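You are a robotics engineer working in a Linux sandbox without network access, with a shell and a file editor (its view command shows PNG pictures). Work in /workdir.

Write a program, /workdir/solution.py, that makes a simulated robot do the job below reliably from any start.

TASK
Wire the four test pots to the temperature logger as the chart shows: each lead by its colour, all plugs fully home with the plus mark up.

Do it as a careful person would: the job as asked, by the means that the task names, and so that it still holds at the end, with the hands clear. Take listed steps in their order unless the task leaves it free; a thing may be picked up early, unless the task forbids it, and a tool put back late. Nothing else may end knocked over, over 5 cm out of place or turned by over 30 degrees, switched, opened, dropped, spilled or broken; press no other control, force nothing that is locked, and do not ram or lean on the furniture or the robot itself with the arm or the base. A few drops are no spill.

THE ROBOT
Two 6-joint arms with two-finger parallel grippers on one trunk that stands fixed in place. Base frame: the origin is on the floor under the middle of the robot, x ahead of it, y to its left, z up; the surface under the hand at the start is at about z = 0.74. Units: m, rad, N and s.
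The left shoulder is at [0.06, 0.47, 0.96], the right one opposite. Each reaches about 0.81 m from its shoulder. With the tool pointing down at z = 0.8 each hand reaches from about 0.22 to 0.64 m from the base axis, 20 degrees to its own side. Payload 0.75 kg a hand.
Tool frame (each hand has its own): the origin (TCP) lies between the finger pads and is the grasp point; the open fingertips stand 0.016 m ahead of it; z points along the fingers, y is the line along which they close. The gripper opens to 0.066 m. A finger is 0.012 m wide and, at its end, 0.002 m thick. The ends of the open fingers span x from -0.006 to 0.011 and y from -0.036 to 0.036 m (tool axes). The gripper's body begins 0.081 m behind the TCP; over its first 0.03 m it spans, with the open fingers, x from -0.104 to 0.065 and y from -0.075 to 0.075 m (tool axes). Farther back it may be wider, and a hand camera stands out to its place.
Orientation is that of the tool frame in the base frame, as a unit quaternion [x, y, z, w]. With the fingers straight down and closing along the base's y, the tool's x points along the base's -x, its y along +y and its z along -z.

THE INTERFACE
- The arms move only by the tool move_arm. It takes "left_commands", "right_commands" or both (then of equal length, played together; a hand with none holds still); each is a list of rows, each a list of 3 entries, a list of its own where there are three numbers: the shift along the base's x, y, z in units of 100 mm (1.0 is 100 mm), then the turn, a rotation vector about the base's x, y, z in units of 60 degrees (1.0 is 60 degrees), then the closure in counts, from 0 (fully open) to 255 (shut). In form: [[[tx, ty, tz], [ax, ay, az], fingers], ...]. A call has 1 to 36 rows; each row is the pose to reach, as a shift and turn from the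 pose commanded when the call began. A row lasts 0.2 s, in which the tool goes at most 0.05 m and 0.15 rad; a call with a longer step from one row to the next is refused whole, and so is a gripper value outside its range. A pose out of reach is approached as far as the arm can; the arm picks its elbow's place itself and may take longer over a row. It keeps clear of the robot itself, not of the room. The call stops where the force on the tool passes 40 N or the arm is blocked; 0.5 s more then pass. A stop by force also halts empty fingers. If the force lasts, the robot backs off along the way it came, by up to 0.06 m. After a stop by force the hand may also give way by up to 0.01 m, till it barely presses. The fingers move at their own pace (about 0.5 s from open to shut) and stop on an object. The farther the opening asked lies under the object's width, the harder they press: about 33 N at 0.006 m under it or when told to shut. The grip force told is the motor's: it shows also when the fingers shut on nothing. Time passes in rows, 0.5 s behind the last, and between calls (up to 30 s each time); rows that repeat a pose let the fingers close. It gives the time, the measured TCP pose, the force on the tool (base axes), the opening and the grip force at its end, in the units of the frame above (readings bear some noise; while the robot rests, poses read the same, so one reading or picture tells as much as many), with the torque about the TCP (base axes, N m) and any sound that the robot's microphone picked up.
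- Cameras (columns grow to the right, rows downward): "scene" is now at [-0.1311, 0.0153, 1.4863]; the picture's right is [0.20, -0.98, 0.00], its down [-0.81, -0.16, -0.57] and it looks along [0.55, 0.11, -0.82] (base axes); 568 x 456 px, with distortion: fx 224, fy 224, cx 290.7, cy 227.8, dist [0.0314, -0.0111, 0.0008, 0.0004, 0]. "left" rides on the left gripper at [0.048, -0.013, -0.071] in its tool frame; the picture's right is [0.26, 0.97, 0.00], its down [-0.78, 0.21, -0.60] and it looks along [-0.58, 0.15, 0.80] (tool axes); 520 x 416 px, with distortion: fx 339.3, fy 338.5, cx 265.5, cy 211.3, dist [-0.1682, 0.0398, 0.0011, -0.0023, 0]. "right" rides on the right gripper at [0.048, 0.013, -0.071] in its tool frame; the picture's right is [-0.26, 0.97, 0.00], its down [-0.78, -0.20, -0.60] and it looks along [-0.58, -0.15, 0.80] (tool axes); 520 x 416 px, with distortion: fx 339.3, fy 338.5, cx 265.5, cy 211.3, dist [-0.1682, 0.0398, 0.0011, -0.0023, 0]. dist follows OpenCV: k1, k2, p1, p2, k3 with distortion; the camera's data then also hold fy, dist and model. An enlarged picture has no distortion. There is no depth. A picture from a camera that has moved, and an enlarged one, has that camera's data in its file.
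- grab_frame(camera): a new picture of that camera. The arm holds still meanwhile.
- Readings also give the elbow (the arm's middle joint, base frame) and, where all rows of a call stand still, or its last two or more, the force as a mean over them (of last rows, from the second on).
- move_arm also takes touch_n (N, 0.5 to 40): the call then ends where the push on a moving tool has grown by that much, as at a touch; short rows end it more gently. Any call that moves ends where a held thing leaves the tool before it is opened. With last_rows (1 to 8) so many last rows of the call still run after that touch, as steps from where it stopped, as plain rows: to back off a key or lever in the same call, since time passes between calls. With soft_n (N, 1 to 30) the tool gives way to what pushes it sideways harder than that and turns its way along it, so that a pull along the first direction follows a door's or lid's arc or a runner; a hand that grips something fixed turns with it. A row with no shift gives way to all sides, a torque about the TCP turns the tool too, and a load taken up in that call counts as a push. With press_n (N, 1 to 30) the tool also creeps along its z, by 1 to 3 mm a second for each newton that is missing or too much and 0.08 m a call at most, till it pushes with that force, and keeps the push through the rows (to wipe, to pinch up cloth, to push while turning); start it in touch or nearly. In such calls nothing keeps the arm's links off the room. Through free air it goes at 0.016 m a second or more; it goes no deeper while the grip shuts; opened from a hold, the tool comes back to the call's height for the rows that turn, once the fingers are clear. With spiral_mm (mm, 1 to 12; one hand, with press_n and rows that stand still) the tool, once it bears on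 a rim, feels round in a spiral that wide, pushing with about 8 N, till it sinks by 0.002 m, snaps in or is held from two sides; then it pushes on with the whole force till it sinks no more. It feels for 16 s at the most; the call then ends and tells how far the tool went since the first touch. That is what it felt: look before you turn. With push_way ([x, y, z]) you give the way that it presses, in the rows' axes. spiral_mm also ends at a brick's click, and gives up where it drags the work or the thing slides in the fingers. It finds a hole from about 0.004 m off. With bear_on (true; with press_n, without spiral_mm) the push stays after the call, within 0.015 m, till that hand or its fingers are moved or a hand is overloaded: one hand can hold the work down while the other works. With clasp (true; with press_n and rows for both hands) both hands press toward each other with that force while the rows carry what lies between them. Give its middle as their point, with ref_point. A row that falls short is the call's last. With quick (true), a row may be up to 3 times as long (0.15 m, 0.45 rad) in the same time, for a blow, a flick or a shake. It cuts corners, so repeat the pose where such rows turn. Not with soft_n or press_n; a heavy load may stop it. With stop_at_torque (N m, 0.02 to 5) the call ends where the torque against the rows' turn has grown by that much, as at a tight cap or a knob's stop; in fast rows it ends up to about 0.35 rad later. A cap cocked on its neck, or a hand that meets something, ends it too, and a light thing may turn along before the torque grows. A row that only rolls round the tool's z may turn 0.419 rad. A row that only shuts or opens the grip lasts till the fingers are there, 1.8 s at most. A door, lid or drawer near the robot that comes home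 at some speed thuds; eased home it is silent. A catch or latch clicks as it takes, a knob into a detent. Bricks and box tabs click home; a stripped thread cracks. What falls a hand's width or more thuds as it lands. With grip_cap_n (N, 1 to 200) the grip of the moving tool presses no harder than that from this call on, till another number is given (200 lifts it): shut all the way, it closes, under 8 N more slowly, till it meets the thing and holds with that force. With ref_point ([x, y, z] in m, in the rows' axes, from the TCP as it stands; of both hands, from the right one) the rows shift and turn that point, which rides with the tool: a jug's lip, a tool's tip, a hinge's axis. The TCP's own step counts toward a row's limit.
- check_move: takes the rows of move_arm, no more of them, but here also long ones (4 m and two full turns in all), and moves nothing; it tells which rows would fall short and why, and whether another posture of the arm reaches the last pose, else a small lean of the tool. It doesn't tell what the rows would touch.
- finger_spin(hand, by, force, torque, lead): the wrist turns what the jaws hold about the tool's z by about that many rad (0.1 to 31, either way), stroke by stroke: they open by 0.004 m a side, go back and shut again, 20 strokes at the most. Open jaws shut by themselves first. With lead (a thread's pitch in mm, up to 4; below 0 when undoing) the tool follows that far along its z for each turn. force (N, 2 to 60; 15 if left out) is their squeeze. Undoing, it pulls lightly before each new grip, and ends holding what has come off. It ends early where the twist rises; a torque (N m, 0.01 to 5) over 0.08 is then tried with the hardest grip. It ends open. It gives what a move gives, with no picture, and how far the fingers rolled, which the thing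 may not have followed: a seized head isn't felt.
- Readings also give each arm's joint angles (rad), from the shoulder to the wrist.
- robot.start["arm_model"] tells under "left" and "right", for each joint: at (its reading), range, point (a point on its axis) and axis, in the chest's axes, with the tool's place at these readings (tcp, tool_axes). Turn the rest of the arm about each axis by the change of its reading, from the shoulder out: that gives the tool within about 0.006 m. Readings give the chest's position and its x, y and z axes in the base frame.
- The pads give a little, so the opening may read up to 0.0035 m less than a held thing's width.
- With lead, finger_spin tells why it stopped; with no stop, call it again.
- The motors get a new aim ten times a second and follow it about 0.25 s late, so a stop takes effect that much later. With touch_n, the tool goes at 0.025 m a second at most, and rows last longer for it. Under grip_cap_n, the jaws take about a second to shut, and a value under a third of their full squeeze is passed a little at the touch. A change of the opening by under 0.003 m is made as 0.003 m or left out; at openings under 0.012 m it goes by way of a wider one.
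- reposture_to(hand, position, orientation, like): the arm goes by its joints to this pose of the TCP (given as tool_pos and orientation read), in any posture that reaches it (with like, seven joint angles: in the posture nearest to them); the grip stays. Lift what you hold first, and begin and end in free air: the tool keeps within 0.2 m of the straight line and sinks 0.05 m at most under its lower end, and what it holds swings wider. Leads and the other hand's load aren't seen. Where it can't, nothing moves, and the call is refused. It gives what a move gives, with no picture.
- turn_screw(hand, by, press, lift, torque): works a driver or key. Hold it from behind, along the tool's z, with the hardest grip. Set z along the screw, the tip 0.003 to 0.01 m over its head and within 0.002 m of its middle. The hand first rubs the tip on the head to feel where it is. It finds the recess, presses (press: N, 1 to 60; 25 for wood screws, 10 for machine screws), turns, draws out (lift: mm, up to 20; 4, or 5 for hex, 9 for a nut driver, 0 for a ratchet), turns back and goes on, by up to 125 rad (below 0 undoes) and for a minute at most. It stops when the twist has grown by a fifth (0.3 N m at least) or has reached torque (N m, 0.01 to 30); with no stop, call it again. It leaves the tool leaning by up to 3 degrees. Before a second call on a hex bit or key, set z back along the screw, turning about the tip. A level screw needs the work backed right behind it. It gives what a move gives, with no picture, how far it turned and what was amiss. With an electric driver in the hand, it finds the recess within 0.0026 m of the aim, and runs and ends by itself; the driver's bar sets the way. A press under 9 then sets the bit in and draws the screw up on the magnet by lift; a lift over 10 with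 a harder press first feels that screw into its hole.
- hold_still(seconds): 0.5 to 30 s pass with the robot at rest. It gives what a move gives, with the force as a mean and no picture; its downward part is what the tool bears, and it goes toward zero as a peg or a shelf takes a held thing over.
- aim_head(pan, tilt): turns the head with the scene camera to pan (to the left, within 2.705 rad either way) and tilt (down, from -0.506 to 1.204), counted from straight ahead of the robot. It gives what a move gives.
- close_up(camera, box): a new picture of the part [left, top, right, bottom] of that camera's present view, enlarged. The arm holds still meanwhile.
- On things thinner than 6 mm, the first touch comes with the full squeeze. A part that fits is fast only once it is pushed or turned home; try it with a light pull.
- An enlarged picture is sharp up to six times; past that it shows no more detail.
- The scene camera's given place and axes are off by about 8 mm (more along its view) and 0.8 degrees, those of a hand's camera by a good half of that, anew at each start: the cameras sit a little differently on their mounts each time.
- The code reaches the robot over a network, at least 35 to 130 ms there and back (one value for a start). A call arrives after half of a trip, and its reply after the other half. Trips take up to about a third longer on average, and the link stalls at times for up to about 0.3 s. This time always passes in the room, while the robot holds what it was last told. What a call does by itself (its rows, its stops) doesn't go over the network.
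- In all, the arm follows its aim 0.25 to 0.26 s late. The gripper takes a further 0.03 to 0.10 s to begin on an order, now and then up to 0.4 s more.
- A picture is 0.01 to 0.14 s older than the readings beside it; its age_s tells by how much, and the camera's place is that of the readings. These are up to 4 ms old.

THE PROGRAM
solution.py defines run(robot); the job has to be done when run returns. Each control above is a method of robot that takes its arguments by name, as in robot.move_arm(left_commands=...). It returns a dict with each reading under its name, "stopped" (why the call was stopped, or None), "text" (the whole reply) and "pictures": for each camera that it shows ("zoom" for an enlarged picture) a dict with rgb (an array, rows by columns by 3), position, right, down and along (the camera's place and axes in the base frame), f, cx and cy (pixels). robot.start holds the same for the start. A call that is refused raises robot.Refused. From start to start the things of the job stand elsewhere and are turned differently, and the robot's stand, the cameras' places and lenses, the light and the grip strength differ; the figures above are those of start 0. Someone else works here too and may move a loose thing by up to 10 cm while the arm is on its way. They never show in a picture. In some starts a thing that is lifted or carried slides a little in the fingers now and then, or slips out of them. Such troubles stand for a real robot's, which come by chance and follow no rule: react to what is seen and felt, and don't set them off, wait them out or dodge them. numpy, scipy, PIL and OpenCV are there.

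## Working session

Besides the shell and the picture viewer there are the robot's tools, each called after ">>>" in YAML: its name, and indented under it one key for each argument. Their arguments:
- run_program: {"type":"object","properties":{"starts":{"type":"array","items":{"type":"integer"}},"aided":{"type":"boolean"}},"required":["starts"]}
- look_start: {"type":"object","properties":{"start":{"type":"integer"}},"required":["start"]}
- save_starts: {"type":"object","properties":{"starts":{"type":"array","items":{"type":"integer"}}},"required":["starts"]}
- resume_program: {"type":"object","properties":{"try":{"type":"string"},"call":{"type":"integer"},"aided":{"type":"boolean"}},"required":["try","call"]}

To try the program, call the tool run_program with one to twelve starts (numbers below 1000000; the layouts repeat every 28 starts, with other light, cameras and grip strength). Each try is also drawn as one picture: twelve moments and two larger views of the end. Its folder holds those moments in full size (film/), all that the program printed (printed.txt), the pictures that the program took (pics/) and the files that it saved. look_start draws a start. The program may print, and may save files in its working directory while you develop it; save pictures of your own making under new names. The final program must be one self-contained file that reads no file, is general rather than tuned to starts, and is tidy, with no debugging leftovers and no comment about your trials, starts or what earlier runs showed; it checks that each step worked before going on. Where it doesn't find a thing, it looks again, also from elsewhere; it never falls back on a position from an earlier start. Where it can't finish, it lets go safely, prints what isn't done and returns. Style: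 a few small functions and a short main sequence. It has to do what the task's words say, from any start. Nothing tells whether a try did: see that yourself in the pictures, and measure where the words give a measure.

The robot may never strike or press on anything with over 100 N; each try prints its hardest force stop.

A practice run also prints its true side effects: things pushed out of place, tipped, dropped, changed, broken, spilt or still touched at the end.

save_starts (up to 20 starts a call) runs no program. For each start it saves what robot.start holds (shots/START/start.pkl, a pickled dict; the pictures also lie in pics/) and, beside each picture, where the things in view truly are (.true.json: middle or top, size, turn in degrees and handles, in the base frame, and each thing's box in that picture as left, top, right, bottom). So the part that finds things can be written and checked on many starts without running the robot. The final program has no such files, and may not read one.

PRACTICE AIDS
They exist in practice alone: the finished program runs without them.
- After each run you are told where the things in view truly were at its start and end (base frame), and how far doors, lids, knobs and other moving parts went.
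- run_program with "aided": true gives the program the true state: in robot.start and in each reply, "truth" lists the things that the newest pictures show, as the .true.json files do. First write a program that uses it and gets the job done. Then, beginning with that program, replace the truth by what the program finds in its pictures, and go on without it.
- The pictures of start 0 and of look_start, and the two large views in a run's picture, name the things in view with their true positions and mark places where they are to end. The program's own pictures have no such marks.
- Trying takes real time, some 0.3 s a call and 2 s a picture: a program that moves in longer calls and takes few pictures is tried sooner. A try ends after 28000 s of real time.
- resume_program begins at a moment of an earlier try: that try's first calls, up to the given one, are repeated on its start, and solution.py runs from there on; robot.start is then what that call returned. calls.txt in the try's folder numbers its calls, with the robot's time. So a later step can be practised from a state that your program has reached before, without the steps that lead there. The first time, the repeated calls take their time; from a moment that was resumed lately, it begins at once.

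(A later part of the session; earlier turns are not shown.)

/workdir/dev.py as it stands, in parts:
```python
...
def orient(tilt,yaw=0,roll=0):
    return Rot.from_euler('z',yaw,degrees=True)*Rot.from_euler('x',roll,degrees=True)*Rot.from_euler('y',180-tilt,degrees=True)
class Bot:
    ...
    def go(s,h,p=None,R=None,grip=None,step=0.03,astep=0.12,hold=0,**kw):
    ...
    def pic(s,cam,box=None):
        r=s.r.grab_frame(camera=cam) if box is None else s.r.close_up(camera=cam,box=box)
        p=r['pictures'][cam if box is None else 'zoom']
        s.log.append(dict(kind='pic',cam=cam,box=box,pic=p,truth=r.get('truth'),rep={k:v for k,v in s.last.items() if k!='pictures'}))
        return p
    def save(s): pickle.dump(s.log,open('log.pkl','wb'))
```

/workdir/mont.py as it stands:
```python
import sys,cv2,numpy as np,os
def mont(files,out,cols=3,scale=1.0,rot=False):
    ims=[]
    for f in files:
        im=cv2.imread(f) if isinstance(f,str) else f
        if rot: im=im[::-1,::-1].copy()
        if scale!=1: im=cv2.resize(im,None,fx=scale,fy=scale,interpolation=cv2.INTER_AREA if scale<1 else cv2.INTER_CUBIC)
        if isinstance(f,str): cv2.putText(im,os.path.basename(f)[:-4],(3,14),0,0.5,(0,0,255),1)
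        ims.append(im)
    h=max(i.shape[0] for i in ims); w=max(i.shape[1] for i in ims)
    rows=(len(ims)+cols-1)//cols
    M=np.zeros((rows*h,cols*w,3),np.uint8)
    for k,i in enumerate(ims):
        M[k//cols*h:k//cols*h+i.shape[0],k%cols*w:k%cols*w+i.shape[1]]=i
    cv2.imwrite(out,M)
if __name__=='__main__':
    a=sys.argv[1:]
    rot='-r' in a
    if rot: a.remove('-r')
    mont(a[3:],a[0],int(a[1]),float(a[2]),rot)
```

```bash
cd /workdir; python3 mont.py -r v/a.png 4 0.85 $(ls runs/005_start0/pics/*.png | tail -12); head -52 runs/005_start0/printed.txt | cut -c1-130
```

```text
right go [ 0.3  -0.35  1.  ] err mm [1.9 1.  5.5] deg [0.57 0.12 0.11] F [7.7, 4.8, 1.7] gap 0.066 0.1 
left go [0.38 0.12 0.92] err mm [-1.6 -0.3  4.6] deg [-0.51 -0.06  0.08] F [0.3, -2.3, 3.1] gap 0.066 0.0 
left go [0.44  0.09  0.815] err mm [-5.9  4.4 -0.2] deg [ 0.36  0.2  -0.37] F [-5.9, 7.6, 3.1] gap 0.066 0.1 
left go [0.444 0.09  0.815] err mm [-4.7  3.7 -0.2] deg [ 0.21 -0.02 -0.29] F [-6.4, 7.7, 1.8] gap 0.066 0.0 
left go [0.448 0.09  0.815] err mm [-4.9  4.3 -0.4] deg [ 0.21 -0.02 -0.29] F [-6.6, 8.4, 2.9] gap 0.066 0.0 
left go [0.452 0.09  0.815] err mm [-4.4  3.6 -0.2] deg [ 0.14 -0.02 -0.44] F [-5.5, 7.6, 1.6] gap 0.066 0.1 
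left go [0.448 0.09  0.815] err mm [-0.6  2.7 -0.2] deg [-0.04 -0.02 -0.25] F [-0.3, 1.2, 1.9] gap 0.066 0.1 
left go [0.444 0.09  0.815] err mm [-0.8  2.9 -2.9] deg [ 0.03  0.09 -0.11] F [2.8, -4.8, 0.1] gap 0.066 0.1 
left go [0.44  0.09  0.815] err mm [-1.2  3.8 -6.1] deg [ 0.54  0.31 -0.19] F [5.2, -5.8, -1.1] gap 0.066 0.1 
left go [0.436 0.09  0.815] err mm [-1.2  5.3 -9.3] deg [ 0.76  0.45 -0.12] F [5.2, -6.6, -2.4] gap 0.066 0.1 
left go [0.432 0.09  0.815] err mm [ -2.1   6.8 -13.1] deg [ 1.12  0.67 -0.13] F [6.3, -8.9, -2.9] gap 0.066 0.1 
left go [0.428 0.09  0.815] err mm [ -1.9   6.3 -14.8] deg [ 1.16  0.81 -0.24] F [6.8, -7.9, -5.1] gap 0.066 0.1 
left go [0.432 0.09  0.815] err mm [ -5.6   6.7 -14.7] deg [ 1.33  0.81 -0.42] F [-0.6, 0.3, -3.0] gap 0.066 0.1 
left go [0.436 0.09  0.815] err mm [ -6.3   6.9 -12.7] deg [ 1.19  0.67 -0.35] F [-2.4, 4.1, -2.4] gap 0.066 0.1 
left go [0.44  0.09  0.815] err mm [-5.7  6.1 -9. ] deg [ 0.97  0.45 -0.41] F [-4.1, 5.1, -1.3] gap 0.066 0.0 
left go [0.44  0.094 0.815] err mm [-3.8  2.8 -9.3] deg [ 0.83  0.45 -0.34] F [3.2, -8.3, -2.0] gap 0.066 0.0 
left go [0.44  0.098 0.815] err mm [ -4.4   3.4 -13.4] deg [ 1.19  0.67 -0.35] F [5.3, -8.4, -3.0] gap 0.066 0.1 
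left go [0.44  0.102 0.815] err mm [ -4.7   4.2 -16.1] deg [ 1.41  0.81 -0.28] F [6.4, -10.7, -4.9] gap 0.066 0.2 
left go [0.44  0.098 0.815] err mm [ -4.9   8.4 -16.1] deg [ 1.3   1.03 -0.31] F [-1.5, 1.9, -3.8] gap 0.066 0.0 
left go [0.44  0.094 0.815] err mm [ -4.2   8.  -12.3] deg [ 1.01  0.67 -0.16] F [-2.4, 4.4, -2.4] gap 0.066 0.1 
left go [0.44  0.09  0.815] err mm [-2.7  6.1 -7. ] deg [ 0.43  0.31 -0.22] F [-5.2, 7.4, -0.1] gap 0.066 0.1 
left go [0.44  0.086 0.815] err mm [-2.3  6.3 -3.7] deg [ 0.21  0.09 -0.29] F [-4.3, 8.1, 0.8] gap 0.066 0.0 
left go [0.44  0.082 0.815] err mm [-2.8  5.5 -1.5] deg [-0.04 -0.02 -0.25] F [-5.8, 9.3, 2.5] gap 0.066 0.0 
left go [0.44  0.078 0.815] err mm [-3.1  4.9 -1.4] deg [-0.04 -0.02 -0.25] F [-5.2, 9.6, 2.4] gap 0.066 0.1 
left go [0.44  0.082 0.815] err mm [-2.9  0.4 -1.5] deg [-0.04 -0.17 -0.25] F [0.7, -2.2, 1.8] gap 0.066 0.1 
left go [0.44  0.086 0.815] err mm [-3.   1.6 -5.6] deg [ 0.36  0.2  -0.37] F [3.3, -6.3, 0.1] gap 0.066 0.0 
left go [0.44  0.09  0.815] err mm [-3.3  2.6 -9.8] deg [ 0.75  0.34 -0.48] F [4.1, -7.0, -1.8] gap 0.066 0.0 
left go [0.44  0.09  0.819] err mm [ -3.9   3.3 -14.5] deg [ 0.86  0.56 -0.45] F [5.6, -7.0, -3.8] gap 0.066 0.2 
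left go [0.44  0.09  0.823] err mm [ -4.6   4.5 -17.7] deg [ 1.22  0.92 -0.45] F [4.6, -7.1, -5.7] gap 0.066 0.0 
left go [0.44  0.09  0.827] err mm [ -4.6   5.  -17.8] deg [ 1.33  0.92 -0.42] F [3.6, -5.2, -6.0] gap 0.066 0.0 
left go [0.44  0.09  0.823] err mm [ -4.4   4.9 -12.9] deg [ 1.19  0.81 -0.35] F [3.7, -5.8, -2.1] gap 0.066 0.1 
left go [0.44  0.09  0.819] err mm [-3.6  3.9 -8.4] deg [ 0.68  0.45 -0.26] F [2.8, -5.0, -1.0] gap 0.066 0.1 
left go [0.44  0.09  0.815] err mm [-2.6  2.9 -3.9] deg [ 0.43  0.2  -0.22] F [3.4, -5.5, -0.6] gap 0.066 0.1 
left go [0.44  0.09  0.811] err mm [-1.7  1.6  0.7] deg [-0.04 -0.17 -0.25] F [1.5, -3.5, 2.2] gap 0.066 0.1 
left go [0.44  0.09  0.807] err mm [-1.2  0.7  4.4] deg [-0.4  -0.28 -0.25] F [1.1, -2.2, 3.6] gap 0.066 0.0 
left go [0.44  0.09  0.803] err mm [-1.5  1.4  3.6] deg [-0.26 -0.28 -0.32] F [-0.5, -1.5, 1.8] gap 0.066 0.1 
left go [0.44  0.09  0.807] err mm [-1.8  1.6 -0.8] deg [-0.26 -0.17 -0.32] F [2.2, -2.4, 1.1] gap 0.066 0.0 
left go [0.44  0.09  0.811] err mm [-3.   2.9 -5.6] deg [ 0.29  0.2  -0.15] F [1.9, -1.6, -0.7] gap 0.066 0.0 
left go [0.44  0.09  0.815] err mm [ -3.4   3.4 -10.1] deg [ 0.5   0.45 -0.44] F [2.7, -4.7, -2.8] gap 0.066 0.1 
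time_s: 38.6
left_tool_pos: [0.4363, 0.0942, 0.805]
left_orientation: [0.004, 0.955, 0.005, 0.297]
left_force: [2.3, -2.4, -2.5]
left_mean force: [2.55, -3.18, -2.75]
left_wrist_torque: [-0.12, -0.04, -0.08]
left_finger_gap: 0.066
left_grasp_force: 0.1
left_joint angles: [0.962, 0.653, 0.0, 1.614, -0.833, 0.686, 1.564]
left_elbow: [0.1911, 0.282, 1.162]
right_tool_pos: [0.2992, -0.3519, 1.0058]
right_orientation: [0.0, 1.0, -0.001, -0.006]
right_force: [2.3, 1.2, -1.9]
```

View /workdir/v/a.png

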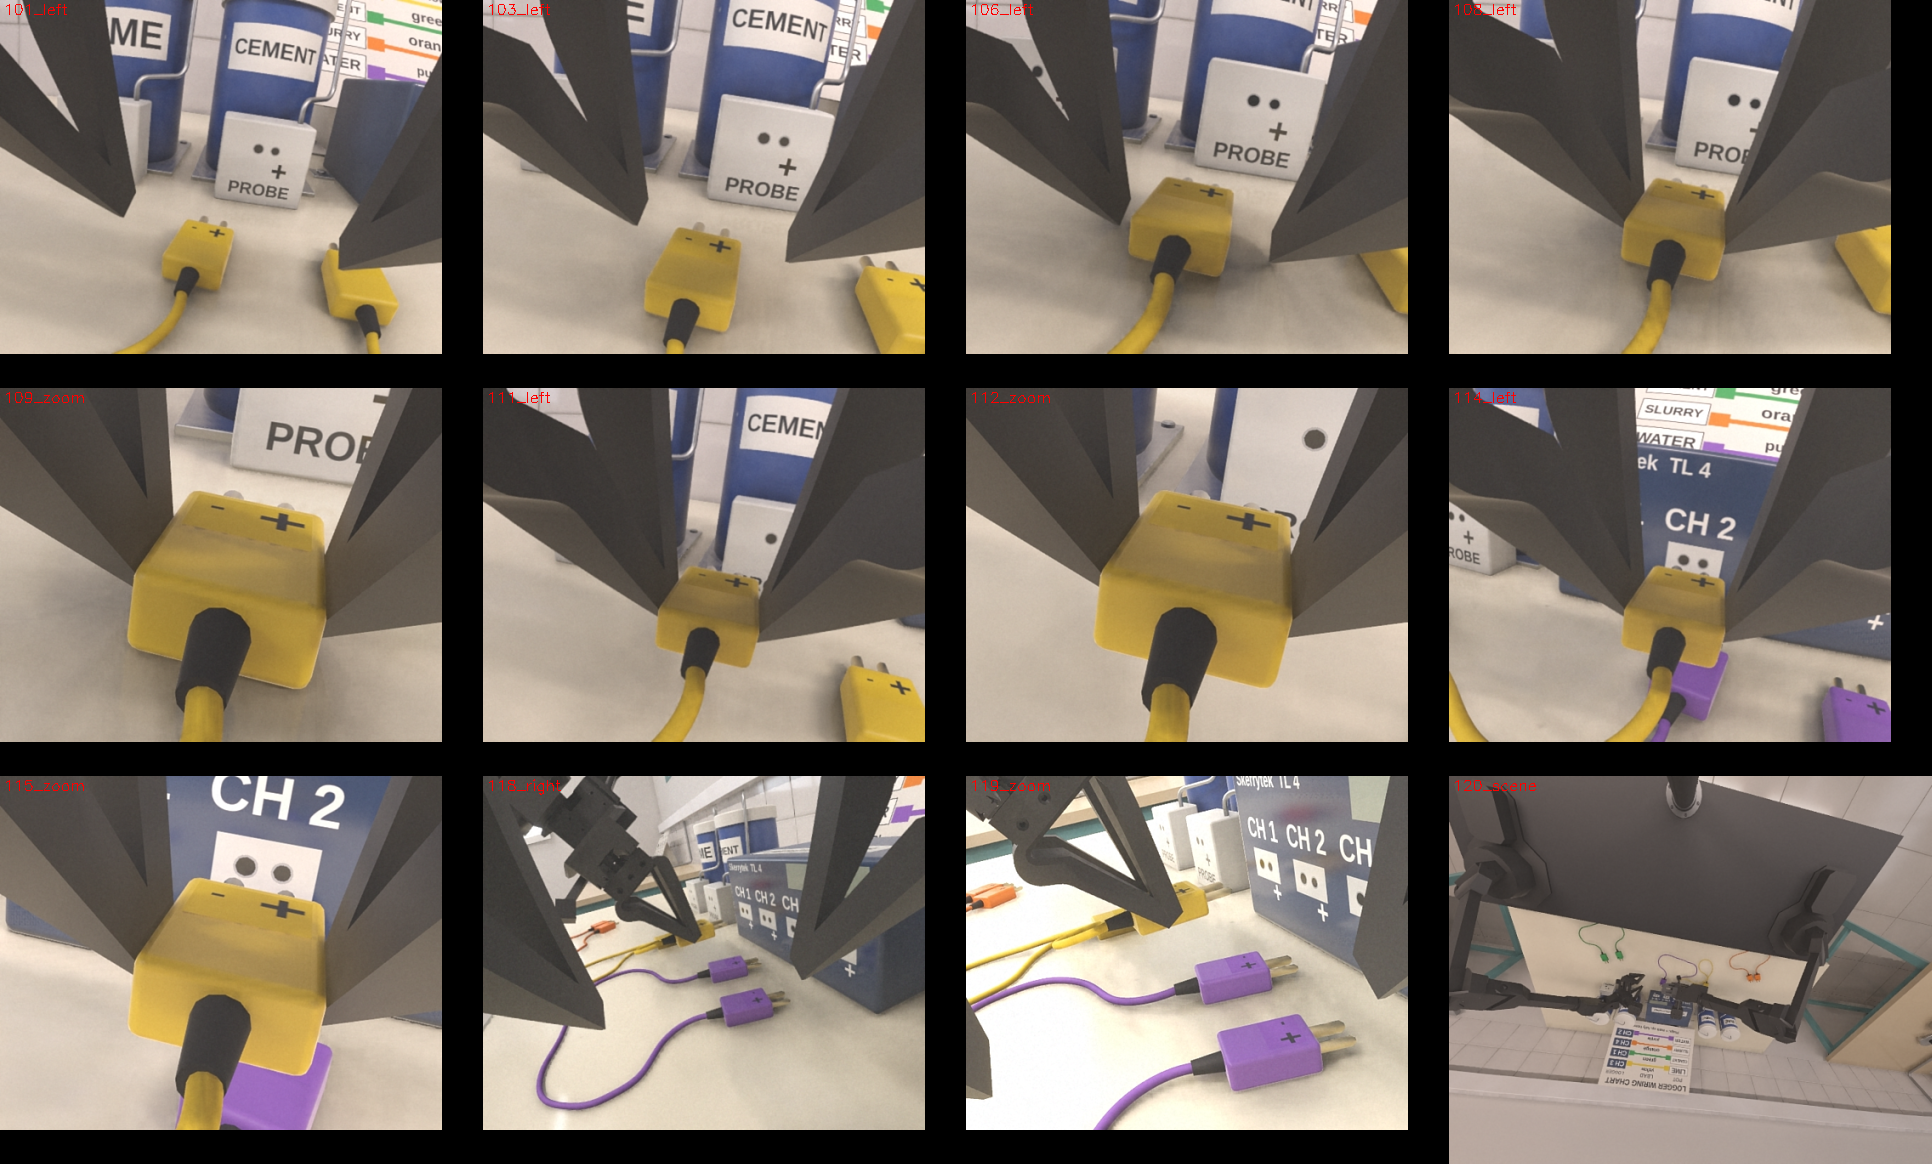

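```bash
cd /workdir; cat > kin.py <<'EOF'
import numpy as np
from scipy.spatial.transform import Rotation as Rot
J6=[0,1,3,4,5,6]
class Kin:
    def __init__(s,start,h):
        m=start['arm_model'][h]
        s.at=np.array(m['at'])[J6]; s.pt=np.array(m['point'])[J6]+[0,0,0.96]
        s.ax=np.array(m['axis'])[J6]; s.ax/=np.linalg.norm(s.ax,axis=1)[:,None]
        s.tcp=np.array(m['tcp'])+[0,0,0.96]; s.R=Rot.from_matrix(np.array(m['tool_axes']).T).as_matrix()
    def fk(s,q):
        R=np.eye(3); t=np.zeros(3); A=[];P=[]
        for a,p,d in zip(s.ax,s.pt,q-s.at):
            A.append(R@a); P.append(R@p+t)
            Q=Rot.from_rotvec(a*d).as_matrix()
            t=t+R@(p-Q@p); R=R@Q
        x=R@s.tcp+t; A=np.array(A)
        return x,R@s.R,np.vstack([np.cross(A,x-np.array(P)).T,A.T])
    def ik(s,p,R,q):
        q=q.copy()
        for i in range(50):
            x,Q,J=s.fk(q)
            e=np.r_[p-x,Rot.from_matrix(R@Q.T).as_rotvec()]
            if np.abs(e).max()<1e-7: break
            q+=np.linalg.solve(J.T@J+1e-6*np.eye(6),J.T@e)
        return q
EOF
python3 - <<'EOF'
import pickle,numpy as np
from kin import *
np.set_printoptions(precision=1,suppress=True,linewidth=200)
st=pickle.load(open('shots/0/start.pkl','rb'))
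log=pickle.load(open('runs/005_start0/log.pkl','rb'))
K=Kin(st,'left')
prev=None
for e in log:
    if e['kind']=='go' and e['h']=='left':
        r=e['rep']; q=np.array(r['left_joint angles'])[J6]
        x,R,J=K.fk(q)
        pm=np.array(r['left_tool_pos']); Rm=Rot.from_quat(r['left_orientation']).as_matrix()
        qc=K.ik(e['p'],e['R'],q); qm=K.ik(pm,Rm,q)
        tau=J.T@np.r_[r['left_force'],r['left_wrist_torque']]
        if prev is not None: print('fk err',(x-pm)*1000,'dq',(q-prev)*1000,'cmd-q',(qc-q)*1000,'tau',np.array2string(tau,precision=2))
        prev=q
EOF
```

```text
fk err [ 0.1  0.4 -0.3] dq [ -77.  346. -160. -121. -169.   96.] cmd-q [ -3.9  17.1 -34.1   9.8   7.5  -8.2] tau [-0.76 -0.09  2.6   0.42  1.71  0.03]
fk err [0.1 0.1 0.3] dq [ -7.   8. -16.   0.   0.  -7.] cmd-q [ -3.9  15.1 -29.9  15.    7.5 -13.7] tau [-0.57  0.6   3.06  0.47  1.71 -0.04]
fk err [ 0.6  0.7 -0.2] dq [ -9.   6.  -9.   4.  -2. -10.] cmd-q [ -1.9  15.3 -33.   16.4   9.6 -16.3] tau [-0.86  0.16  3.    0.41  1.92 -0.02]
fk err [ 0.2  0.6 -0.3] dq [ -7.   7. -15.   9.   0. -16.] cmd-q [ -1.8  14.5 -30.2  12.8   9.8 -12.9] tau [-0.9   0.54  2.82  0.35  1.62 -0.03]
fk err [-0.   0.3 -0.2] dq [ 2.  1. -2.  0.  0.  5.] cmd-q [  3.1   7.3 -16.    7.4   9.6  -5.3] tau [-0.41 -0.73 -0.07 -0.06  0.34  0.  ]
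fk err [0.2 0.2 0. ] dq [ 7.  0. 10. -7.  0. 16.] cmd-q [  3.1   1.1 -13.9   9.    9.5  -8.7] tau [ 0.73 -0.78 -1.88 -0.25 -0.87  0.  ]
fk err [-0.1  0.7 -0.5] dq [ 7.  0. 14. -7.  0. 12.] cmd-q [  3.1  -4.9 -16.1  10.8   9.5  -8.2] tau [ 0.16 -0.5  -2.32 -0.37 -1.08  0.04]
fk err [ 0.2  0.8 -0.4] dq [ 5.  0. 12. -6.  0. 14.] cmd-q [  5.2 -10.8 -16.4  11.8   9.7  -9.8] tau [ 0.41  0.11 -2.14 -0.31 -1.14  0.02]
fk err [0.4 0.3 0.4] dq [ 7. -1. 14. -7. -2. 12.] cmd-q [  5.4 -15.6 -19.   13.8  12.   -9.5] tau [ 0.84 -0.06 -2.94 -0.45 -1.58 -0.  ]
fk err [0.5 0.3 0.3] dq [ 7.  0.  7. -3.  0. 11.] cmd-q [  5.6 -21.4 -14.7  12.1  12.4  -8.3] tau [ 0.26  1.05 -2.22 -0.32 -1.48  0.05]
fk err [ 0.  -0.1  0. ] dq [ 0.  0.  0.  2.  0. -7.] cmd-q [ -1.6 -15.6 -26.   14.8  12.  -13.5] tau [ 0.08  1.68  1.11  0.21  0.14 -0.03]
fk err [ 0.2  0.2 -0.3] dq [ -7.   0.  -7.   5.   0. -11.] cmd-q [ -1.8  -9.8 -30.4  14.8  11.7 -14.8] tau [-0.64  2.03  2.44  0.38  0.88 -0.03]
fk err [ 0.2  0.1 -0.9] dq [ -7.   0. -12.   5.   0. -14.] cmd-q [ -1.9  -3.9 -30.1  14.8  11.5 -13.2] tau [-0.39  1.75  2.78  0.47  1.1  -0.05]
fk err [ 0.3  0.3 -0.4] dq [-5.  0.  0. -2. -5.  0.] cmd-q [ -1.9 -12.4 -13.3   9.7   8.1  -8. ] tau [ 1.76 -0.12 -2.33 -0.09 -1.44  0.05]
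fk err [-0.4 -0.3 -0.5] dq [-3.  0. 16. -8. -9.  7.] cmd-q [ -3.9 -20.8 -12.9  10.6   8.7  -9.8] tau [ 1.03  0.11 -2.59 -0.29 -1.46  0.06]
fk err [0.1 0.1 0.2] dq [-7. -4. 16. -7. -8.  4.] cmd-q [ -2.  -25.1 -12.6  10.3   8.4  -8.7] tau [ 1.56  0.67 -2.98 -0.31 -1.95  0.02]
fk err [-0.1  0.4 -0.3] dq [0. 0. 1. 2. 1. 0.] cmd-q [  3.1 -16.8 -29.9  15.6  15.7 -13.8] tau [-0.01  2.18  1.81  0.35  0.14 -0.04]
fk err [-0.1  0.3 -0.1] dq [  5.   0. -15.   6.   9.  -4.] cmd-q [  3.1  -8.4 -31.3  16.7  15.1 -15. ] tau [-0.6   1.87  2.34  0.31  0.67 -0.07]
fk err [-0.2  0.3 -0.2] dq [  5.   0. -20.   9.   9.  -7.] cmd-q [  3.1   0.1 -28.1  14.8  14.5 -13.2] tau [-0.75  1.29  3.12  0.52  1.31 -0.  ]
fk err [-0.2  0.5 -0.3] dq [  4.   0. -12.   5.   7.  -3.] cmd-q [  4.    8.7 -33.   16.8  16.1 -15.5] tau [-1.29  0.78  2.82  0.33  1.41 -0.03]
fk err [-0.1  0.3 -0.3] dq [  7.   4. -16.   6.   9.  -2.] cmd-q [  1.8  13.5 -34.2  17.7  15.7 -18.7] tau [-1.16  0.2   3.    0.37  1.71 -0.05]
fk err [-0.3 -0.3  0.5] dq [  7.   8. -19.   8.  10.  -5.] cmd-q [ -0.4  14.3 -32.6  16.5  14.4 -19. ] tau [-1.5   0.17  2.91  0.32  1.76 -0.01]
fk err [-0.5 -0.4 -0.2] dq [ 0.  2. -1.  0. -3. -2.] cmd-q [ -5.2   3.5 -14.2   9.7   8.7 -11.7] tau [ 0.38 -1.11 -1.14 -0.1  -0.22  0.06]
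fk err [ 0.1 -0.4 -0.1] dq [-7.  0. 15. -7. -9.  0.] cmd-q [ -3.   -5.3 -12.    9.8   9.1  -6.5] tau [ 0.93 -0.97 -2.37 -0.29 -1.03  0.06]
fk err [ 0.3 -0.3 -0. ] dq [-6.  0. 16. -8. -9.  5.] cmd-q [ -1.9 -13.9 -11.1  10.8   9.5  -6.2] tau [ 0.93 -0.14 -2.18 -0.24 -1.17  0.03]
fk err [ 0.4 -0.4  0.8] dq [ 0. -2.  3.  1.  0. -1.] cmd-q [ -1.9 -20.  -15.   17.6  15.8 -15.4] tau [ 0.65  0.47 -2.21 -0.35 -1.61 -0.02]
fk err [ 0.1  0.1 -0.3] dq [ -1.  -2.   2.  11.   5. -13.] cmd-q [ -0.9 -26.1 -18.1  14.3  17.1 -12.5] tau [ 1.1   1.52 -1.5  -0.15 -1.64 -0.05]
fk err [-0.2  0.4 -0.7] dq [  0.  -8.   0.   9.   9. -10.] cmd-q [ -0.9 -26.1 -19.3  12.8  14.6 -12.6] tau [ 0.77  2.02 -0.64  0.   -1.29 -0.05]
fk err [-0.1  0.2 -0.4] dq [ 0. -2.  0. -2.  0.  2.] cmd-q [ -0.9 -16.1 -18.1   7.3   8.1  -4.5] tau [ 0.65  0.18 -1.7  -0.16 -1.01  0.05]
fk err [ 0.1  0.3 -0.3] dq [ 0.  0.  0. -9. -5. 14.] cmd-q [ -0.9  -8.  -17.    8.6   6.8  -8.4] tau [ 0.66 -0.19 -1.58 -0.11 -0.81  0.07]
fk err [ 0.1 -0.1 -0.1] dq [ 0.  0.  0. -9. -7. 10.] cmd-q [ -0.9   0.1 -16.1   9.8   7.5  -8.2] tau [ 0.65 -0.51 -1.96 -0.24 -0.92  0.04]
fk err [-0.4  0.4 -0.7] dq [ 0.  0.  2. -8. -7.  9.] cmd-q [ -0.9   8.4 -17.3  10.    8.4  -7. ] tau [ 0.6  -1.56 -1.82 -0.24 -0.49  0.05]
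fk err [ 0.  -0.1  0.2] dq [ 0.  0.  0. -9. -7. 12.] cmd-q [ -0.9  16.7 -16.8  11.    9.4  -8.7] tau [ 0.27 -2.15 -1.82 -0.32 -0.26  0.05]
fk err [-0.  -0.  -0.2] dq [ 0. 10.  2. -9. -5. 11.] cmd-q [ -0.9  15.2 -18.4  12.    8.5  -9.4] tau [ 0.6  -0.97 -0.75  0.02 -0.13  0.07]
fk err [ 0.1 -0.2  0.1] dq [ 0.  0.  0.  2.  0. -2.] cmd-q [ -0.9   6.7 -18.8  18.   14.4 -17.7] tau [ 0.15 -1.1  -1.5  -0.36 -0.53 -0.05]
fk err [ 0.3 -0.1  0.2] dq [  0.   0.   0.  10.   7. -12.] cmd-q [ -0.9  -1.6 -19.3  16.   13.4 -16. ] tau [ 0.05 -0.13 -0.77 -0.21 -0.52 -0.06]
fk err [0.1 0.  0.2] dq [ 0.  0.  0.  6.  3. -9.] cmd-q [ -0.9  -9.9 -20.1  17.8  16.5 -17.2] tau [ 0.92  0.47 -1.27 -0.13 -1.19 -0.04]
fk err [-0.1 -0.3  0.4] dq [ -47.   -1.  -91.  324.   80. -320.] cmd-q [ -5.3   5.8 -29.   14.3  11.4 -14.7] tau [-0.04  1.05  3.1   0.42  1.51 -0.02]
fk err [-0.   0.5 -0. ] dq [  94.    0.  157. -668.  -57.  660.] cmd-q [  0.9   2.3 -10.1  15.8   3.1  -8.2] tau [ 0.64 -1.8  -2.42 -0.59 -0.79 -0.01]
fk err [ 0.   0.4 -0.1] dq [ -12.   52. -199.  403.  199. -178.] cmd-q [ -7.8  11.8 -30.3  19.5   9.9 -19.4] tau [-1.12  0.52  3.25  0.48  1.9  -0.08]
fk err [0.1 0.1 0.3] dq [ -79.  -92.  237.  -80. -426. -370.] cmd-q [ -2.5 -23.6 -16.7  23.   10.6 -26.9] tau [ 0.98  0.92 -2.31 -0.17 -1.33  0.04]
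fk err [ 0.2 -0.4  0.6] dq [  73.   82. -213.   52.  400.   75.] cmd-q [  3.5  17.8 -36.2  11.6  21.6  -3.7] tau [-0.91  0.77  3.15  0.53  1.72 -0.07]
fk err [0.1 0.1 0.3] dq [ -62.  -77.  217. -127. -386.  309.] cmd-q [ -4.8 -26.7 -13.4  34.1   1.8 -30.8] tau [ 1.11  0.69 -2.63 -0.26 -1.44  0.03]
fk err [ 0.1 -0.1  0.1] dq [  29.   12. -100.  103.  194. -181.] cmd-q [  3.1  14.1 -28.1  10.8  12.5 -12.2] tau [-1.2   0.22  2.9   0.36  1.59 -0.02]
fk err [ 0.1  0.3 -0.1] dq [ -399.  -309.   725. -1072.  -442.   699.] cmd-q [ -0.2 -11.3  -9.6  34.    0.  -35.2] tau [ 0.49  0.89 -1.95 -0.22 -0.09 -0.02]
fk err [ 0.2  0.6 -0.2] dq [ -77.   98.  -91. -199.  -26.  130.] cmd-q [  2.4  21.8 -25.8  18.5   3.5 -12.4] tau [ 0.06 -0.47  2.13  0.21 -0.18  0.05]
fk err [ 0.3  0.3 -0.2] dq [   1.   66.   -7. -202.   35.  213.] cmd-q [  1.3  55.2 -32.  -50.9  20.8  54.4] tau [ 0.71 -0.73 -0.02 -0.02 -0.05  0.06]
fk err [0.3 0.2 0.1] dq [  2.  -2.  -2.  14.  -5. -16.] cmd-q [ -1.5   0.8   2.1 -10.    3.   10.7] tau [ 0.13  0.31  1.    0.04 -0.38 -0.01]
fk err [-0.  -0.  -0.1] dq [  75.  -94.   -3.  703.   54. -541.] cmd-q [  9.9 -33.5  -0.   46.6  10.4 -26.6] tau [ 0.15  1.85  1.2   0.11 -0.47 -0.04]
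fk err [-0.3  0.3 -0.3] dq [ 377.  265. -599.  698.  349. -440.] cmd-q [11.5  1.1 -7.8 18.7  4.2 -3.2] tau [-0.75  0.71  3.    0.47  1.4  -0.04]
```

```bash
cd /workdir; cat > solution.py <<'EOF'
import sys; sys.path.insert(0,'/workdir')
from dev import *
def run(robot):
    b=Bot(robot)
    b.go('right',[0.3,-0.35,1.0])
    b.go('left',[0.3,0.4,1.0])
    for box in ([200,110,420,286],[280,150,375,226],[215,135,310,211],[340,150,435,226],[230,185,325,261]):
        b.pic('scene',box)
    b.go('left',[0.38,0.12,0.92],orient(35))
    Z=[130,104,390,312]
    for p,t,y in (([0.44,0.09,0.80],35,0),([0.42,0.04,0.82],45,0),([0.47,0.04,0.82],35,15),([0.46,0.12,0.82],35,-30)):
        b.go('left',p,orient(t,y),hold=2); b.pic('left'); b.pic('left',Z)
    # plug views
    for p,t,y in (([0.476,0.094,0.785],30,-12),([0.476,0.094,0.79],30,-90),([0.476,0.094,0.80],0,-90),([0.476,0.094,0.80],0,-130)):
        b.go('left',p,orient(t,y),hold=2); b.pic('left'); b.pic('left',[160,50,380,226])
    b.go('left',[0.42,0.2,0.86],orient(20,0))
    for p,t,y in (([0.48,0.27,0.80],35,0),([0.48,0.27,0.80],35,-30),([0.48,0.27,0.81],35,25),([0.45,0.33,0.83],20,0),([0.48,0.39,0.80],35,0)):
        b.go('left',p,orient(t,y),hold=2); b.pic('left'); b.pic('left',Z)
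    b.go('left',[0.50,0.27,0.81],orient(35,0),hold=2)
    b.go('right',[0.36,-0.05,0.9],orient(50,70),hold=2)
    b.pic('right'); b.pic('right',[130,150,390,358])
    b.save()
EOF
```

```text
(no output)
```

>>> run_program:
  starts: [0]
  aided: true

```text
start 0: the program ran to its end; ended at 44 s after 52 calls; force stops 1, the hardest at 40 N; side effects: none; picture: runs/006_start0/film.png
truly, at the start (base frame, m): yellow lead middle [0.346, 0.286, 0.742]; yellow plug middle [0.456, 0.306, 0.746], turned -98.0 degrees; yellow plug middle [0.446, 0.237, 0.746], turned -98.0 degrees; green lead middle [0.266, -0.255, 0.742]; green plug middle [0.352, -0.184, 0.746], turned -69.0 degrees; green plug middle [0.378, -0.249, 0.746], turned -69.0 degrees; orange lead middle [0.263, 0.395, 0.743]; orange plug middle [0.344, 0.465, 0.746], turned -60.0 degrees; orange plug middle [0.355, 0.433, 0.746], turned -52.0 degrees; purple lead middle [0.365, 0.081, 0.742]; purple plug middle [0.476, 0.094, 0.746], turned -102.0 degrees; purple plug middle [0.462, 0.026, 0.746], turned -102.0 degrees
truly, at the end (base frame, m): yellow lead middle [0.346, 0.286, 0.742]; yellow plug middle [0.456, 0.306, 0.746], turned -98.0 degrees; yellow plug middle [0.446, 0.237, 0.746], turned -98.0 degrees; green lead middle [0.266, -0.255, 0.742]; green plug middle [0.352, -0.184, 0.746], turned -69.0 degrees; green plug middle [0.378, -0.249, 0.746], turned -69.0 degrees; orange lead middle [0.263, 0.395, 0.743]; orange plug middle [0.344, 0.465, 0.746], turned -60.0 degrees; orange plug middle [0.355, 0.433, 0.746], turned -52.0 degrees; purple lead middle [0.365, 0.081, 0.742]; purple plug middle [0.476, 0.094, 0.746], turned -102.0 degrees; purple plug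 middle [0.462, 0.026, 0.746], turned -102.0 degrees; wiring chart middle [0.8, 0.028, 0.903], turned -92.0 degrees
right go [ 0.3  -0.35  1.  ] err mm [2.2 1.2 5.5] deg [0.57 0.12 0.23] F [7.7, 4.9, 1.7] gap 0.066 0.1 
left go [0.3 0.4 1. ] err mm [-0.2 -2.9  1.2] deg [-0.34  0.69 -0.11] F [6.6, -3.5, 2.4] gap 0.066 0.0 
left go [0.38 0.12 0.92] err mm [-2.2  3.9 -0.8] deg [ 0.51  0.31 -0.08] F [-4.3, 8.0, 0.4] gap 0.066 0.1 
left go [0.44 0.09 0.8 ] err mm [-5.9  4.1 -1. ] deg [ 0.61  0.2  -0.41] F [-5.5, 6.6, 4.2] gap 0.066 0.0 
left go [0.42 0.04 0.82] err mm [-2.1  5.  -0.1] deg [ 0.47 -0.03 -0.55] F [-4.5, 10.3, 2.8] gap 0.066 0.1 
left go [0.47 0.04 0.82] err mm [-3.3  2.2 -2. ] deg [ 0.26 -0.19 -0.46] F [-9.0, 12.8, 1.5] gap 0.066 0.1 
left go [0.46 0.12 0.82] err mm [ -5.3   3.1 -16.1] deg [ 0.81  1.29 -0.38] F [6.3, -8.6, -5.5] gap 0.066 0.1 
left go [0.476 0.094 0.785] err mm [-3.1  5.8 -0.8] deg [ 0.17  0.15 -0.55] F [-7.4, 8.7, 2.2] gap 0.066 0.0 
left go [0.476 0.094 0.79 ] err mm [-7.6  2.6 -1.3] deg [0.1  1.95 0.07] F [-14.3, 8.0, 4.0] gap 0.0654 0.2 
left go [0.476 0.094 0.8  ] err mm [-6.9  4.1 -4.1] deg [0.   1.94 0.32] F [-18.5, 14.7, 1.1] gap 0.0651 0.1 
left go [0.476 0.094 0.8  ] err mm [-13.5   2.2  -2.5] deg [1.47 3.09 9.39] F [-1.9, 0.2, 0.7] gap 0.066 0.0 stopped in row 7 (left hand): the force on the tool passed its limit at 40 N (the readings are from after the stop); the commanded pose is now the measured one
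left go [0.42 0.2  0.86] err mm [ 4.3  1.3 -2. ] deg [2.38 1.23 1.  ] F [8.5, -6.5, -4.0] gap 0.066 0.2 
left go [0.48 0.27 0.8 ] err mm [ 5.4 -1.3 13.3] deg [ 0.86 -0.17  1.47] F [0.8, -1.5, 3.4] gap 0.066 0.1 
left go [0.48 0.27 0.8 ] err mm [-0.2  1.1 -3.5] deg [1.87 1.1  5.54] F [6.7, -3.4, -5.4] gap 0.066 0.1 
left go [0.48 0.27 0.81] err mm [1.1 4.2 7.2] deg [1.24 0.88 5.97] F [-7.1, 6.5, 1.8] gap 0.066 0.1 
left go [0.45 0.33 0.83] err mm [ 1.5  0.1 -2.1] deg [3.06 1.32 5.08] F [6.4, -5.0, -5.0] gap 0.066 0.1 
left go [0.48 0.39 0.8 ] err mm [ 6.1 -0.8 13.1] deg [ 0.89 -0.31  5.57] F [1.7, -2.2, 2.1] gap 0.066 0.1 
left go [0.5  0.27 0.81] err mm [0.  2.2 7. ] deg [1.   0.41 5.96] F [-7.2, 5.5, 3.0] gap 0.066 0.1 
right go [ 0.36 -0.05  0.9 ] err mm [-2.8 -6.7  0.6] deg [-0.34  0.77  0.39] F [-5.8, -7.0, 2.7] gap 0.066 0.0
```

```bash
cd /workdir; python3 mont.py -r v/a.png 5 0.7 $(ls runs/006_start0/pics/*zoom.png | tail -14)  $(ls runs/006_start0/pics/*right.png | tail -1)
```

```text
(no output)
```

View /workdir/v/a.png

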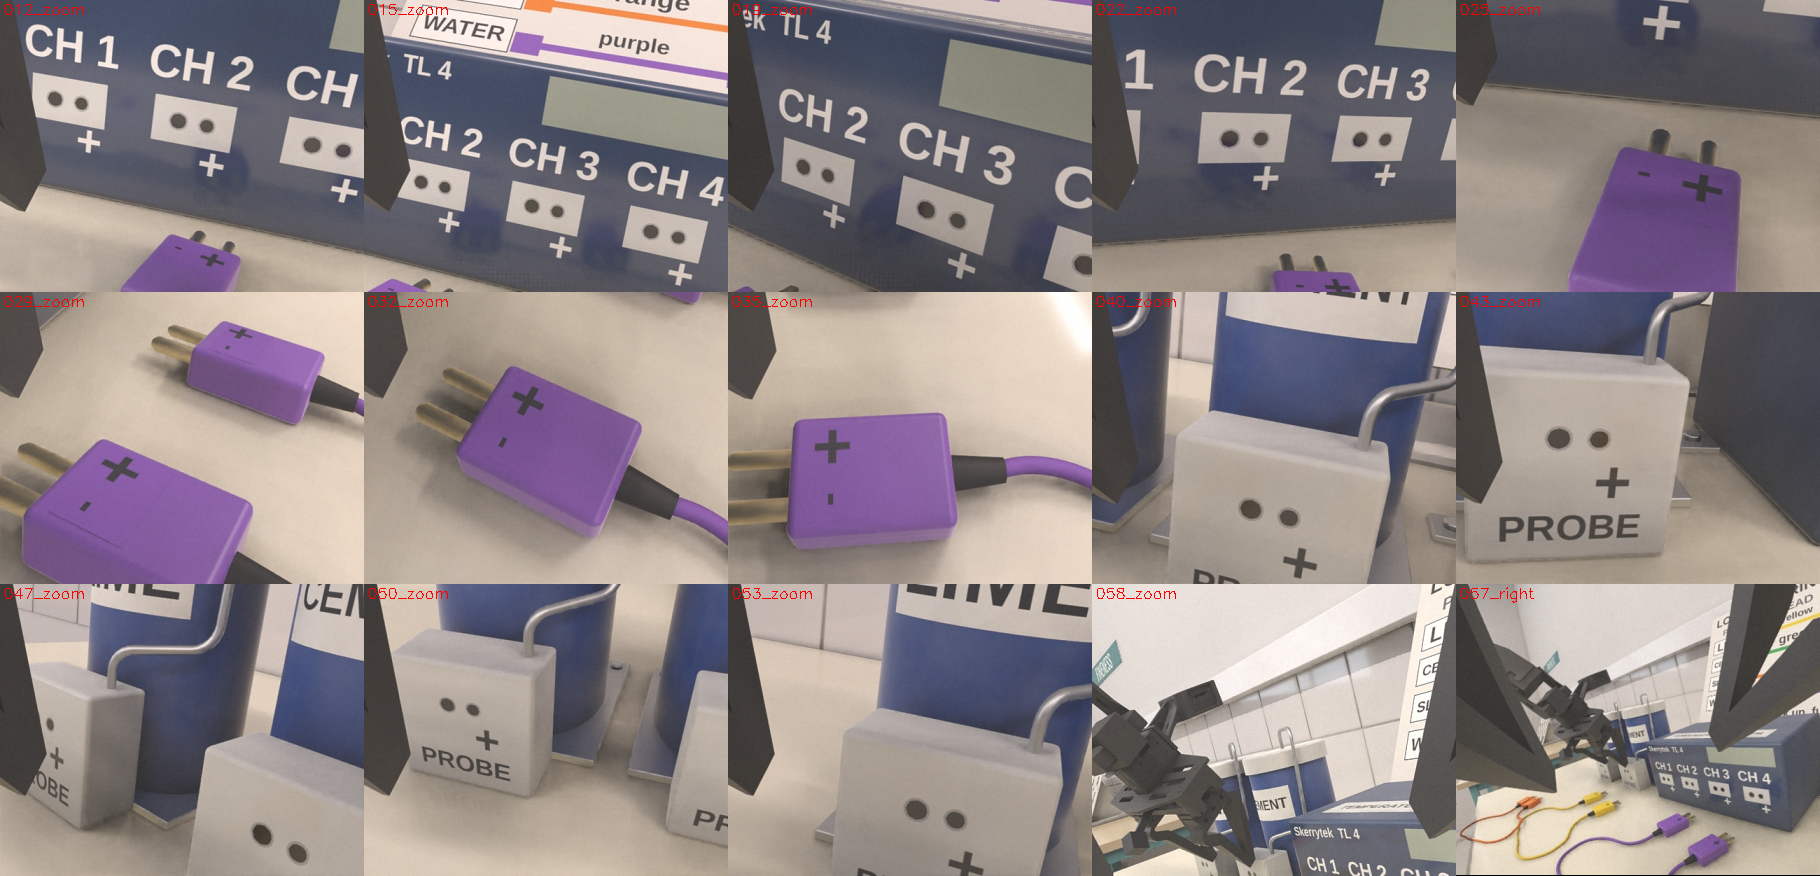

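```bash
cd /workdir; cat > meas.py <<'EOF'
import pickle,numpy as np,cv2
from scipy.spatial.transform import Rotation as Rot
from scipy.optimize import least_squares
np.set_printoptions(precision=3,suppress=True,linewidth=200)
def KD(p): return np.array([[p['f'],0,p['cx']],[0,p.get('fy',p['f']),p['cy']],[0,0,1.]]),np.array(p.get('dist',np.zeros(5)),float)
def campose(p):
    T=np.eye(4); T[:3,:3]=Rot.from_matrix(np.array([p['right'],p['down'],p['along']]).T).as_matrix(); T[:3,3]=p['position']; return T
def proj(p,T,P):
    Q=P@T[:3,:3].T+T[:3,3]; K,D=KD(p)
    x,y=Q[...,0]/Q[...,2],Q[...,1]/Q[...,2]; r=x*x+y*y; k=1+D[0]*r+D[1]*r*r
    return np.stack([K[0,0]*(x*k+2*D[2]*x*y+D[3]*(r+2*x*x))+K[0,2],K[1,1]*(y*k+D[2]*(r+2*y*y)+2*D[3]*x*y)+K[1,2]],-1)
def se3(v):
    T=np.eye(4); T[:3,:3]=Rot.from_rotvec(v[3:]).as_matrix(); T[:3,3]=v[:3]; return T
def rect(p,T,yr,zr,res=0.0002):
    Y,Z=np.meshgrid(np.arange(yr[1],yr[0],-res),np.arange(zr[1],zr[0],-res))
    uv=proj(p,T,np.stack([0*Y,Y,Z],-1)).astype(np.float32)
    return cv2.remap(p['rgb'],uv[...,0],uv[...,1],cv2.INTER_LINEAR)
EOF
python3 - <<'EOF'
from meas import *
log=pickle.load(open('runs/006_start0/log.pkl','rb'))
pics=[e for e in log if e['kind']=='pic']
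for i,e in enumerate(pics): print(i,e['cam'],e['box'],e['pic']['rgb'].shape)
from mont import mont
ims=[]
for i in (6,8,10,12,24,28):
    p=pics[i]['pic']; g=p['rgb'][...,0]
    t,m=cv2.threshold(g,0,255,cv2.THRESH_OTSU)
    im=p['rgb'][...,::-1].copy()
    for pol in (0,1):
        n,lab,st,ce=cv2.connectedComponentsWithStats(m if pol else 255-m)
        for k in range(1,n):
            if 60<st[k,4]<6000:
                cv2.putText(im,'%d,%d'%tuple(ce[k]),tuple(ce[k].astype(int)+[-20,12*(k%2)]),0,0.35,(0,0,255) if pol else (0,255,0),1)
    ims.append(im)
mont(ims,'v/a.png',3,1.2)
EOF
```

```text
0 scene [200, 110, 420, 286] (453, 568, 3)
1 scene [280, 150, 375, 226] (453, 568, 3)
2 scene [215, 135, 310, 211] (453, 568, 3)
3 scene [340, 150, 435, 226] (453, 568, 3)
4 scene [230, 185, 325, 261] (453, 568, 3)
5 left None (416, 520, 3)
6 left [130, 104, 390, 312] (417, 520, 3)
7 left None (416, 520, 3)
8 left [130, 104, 390, 312] (417, 520, 3)
9 left None (416, 520, 3)
10 left [130, 104, 390, 312] (417, 520, 3)
11 left None (416, 520, 3)
12 left [130, 104, 390, 312] (417, 520, 3)
13 left None (416, 520, 3)
14 left [160, 50, 380, 226] (417, 520, 3)
15 left None (416, 520, 3)
16 left [160, 50, 380, 226] (417, 520, 3)
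17 left None (416, 520, 3)
18 left [160, 50, 380, 226] (417, 520, 3)
19 left None (416, 520, 3)
20 left [160, 50, 380, 226] (417, 520, 3)
21 left None (416, 520, 3)
22 left [130, 104, 390, 312] (417, 520, 3)
23 left None (416, 520, 3)
24 left [130, 104, 390, 312] (417, 520, 3)
25 left None (416, 520, 3)
26 left [130, 104, 390, 312] (417, 520, 3)
27 left None (416, 520, 3)
28 left [130, 104, 390, 312] (417, 520, 3)
29 left None (416, 520, 3)
30 left [130, 104, 390, 312] (417, 520, 3)
31 right None (416, 520, 3)
32 right [130, 150, 390, 358] (417, 520, 3)
```

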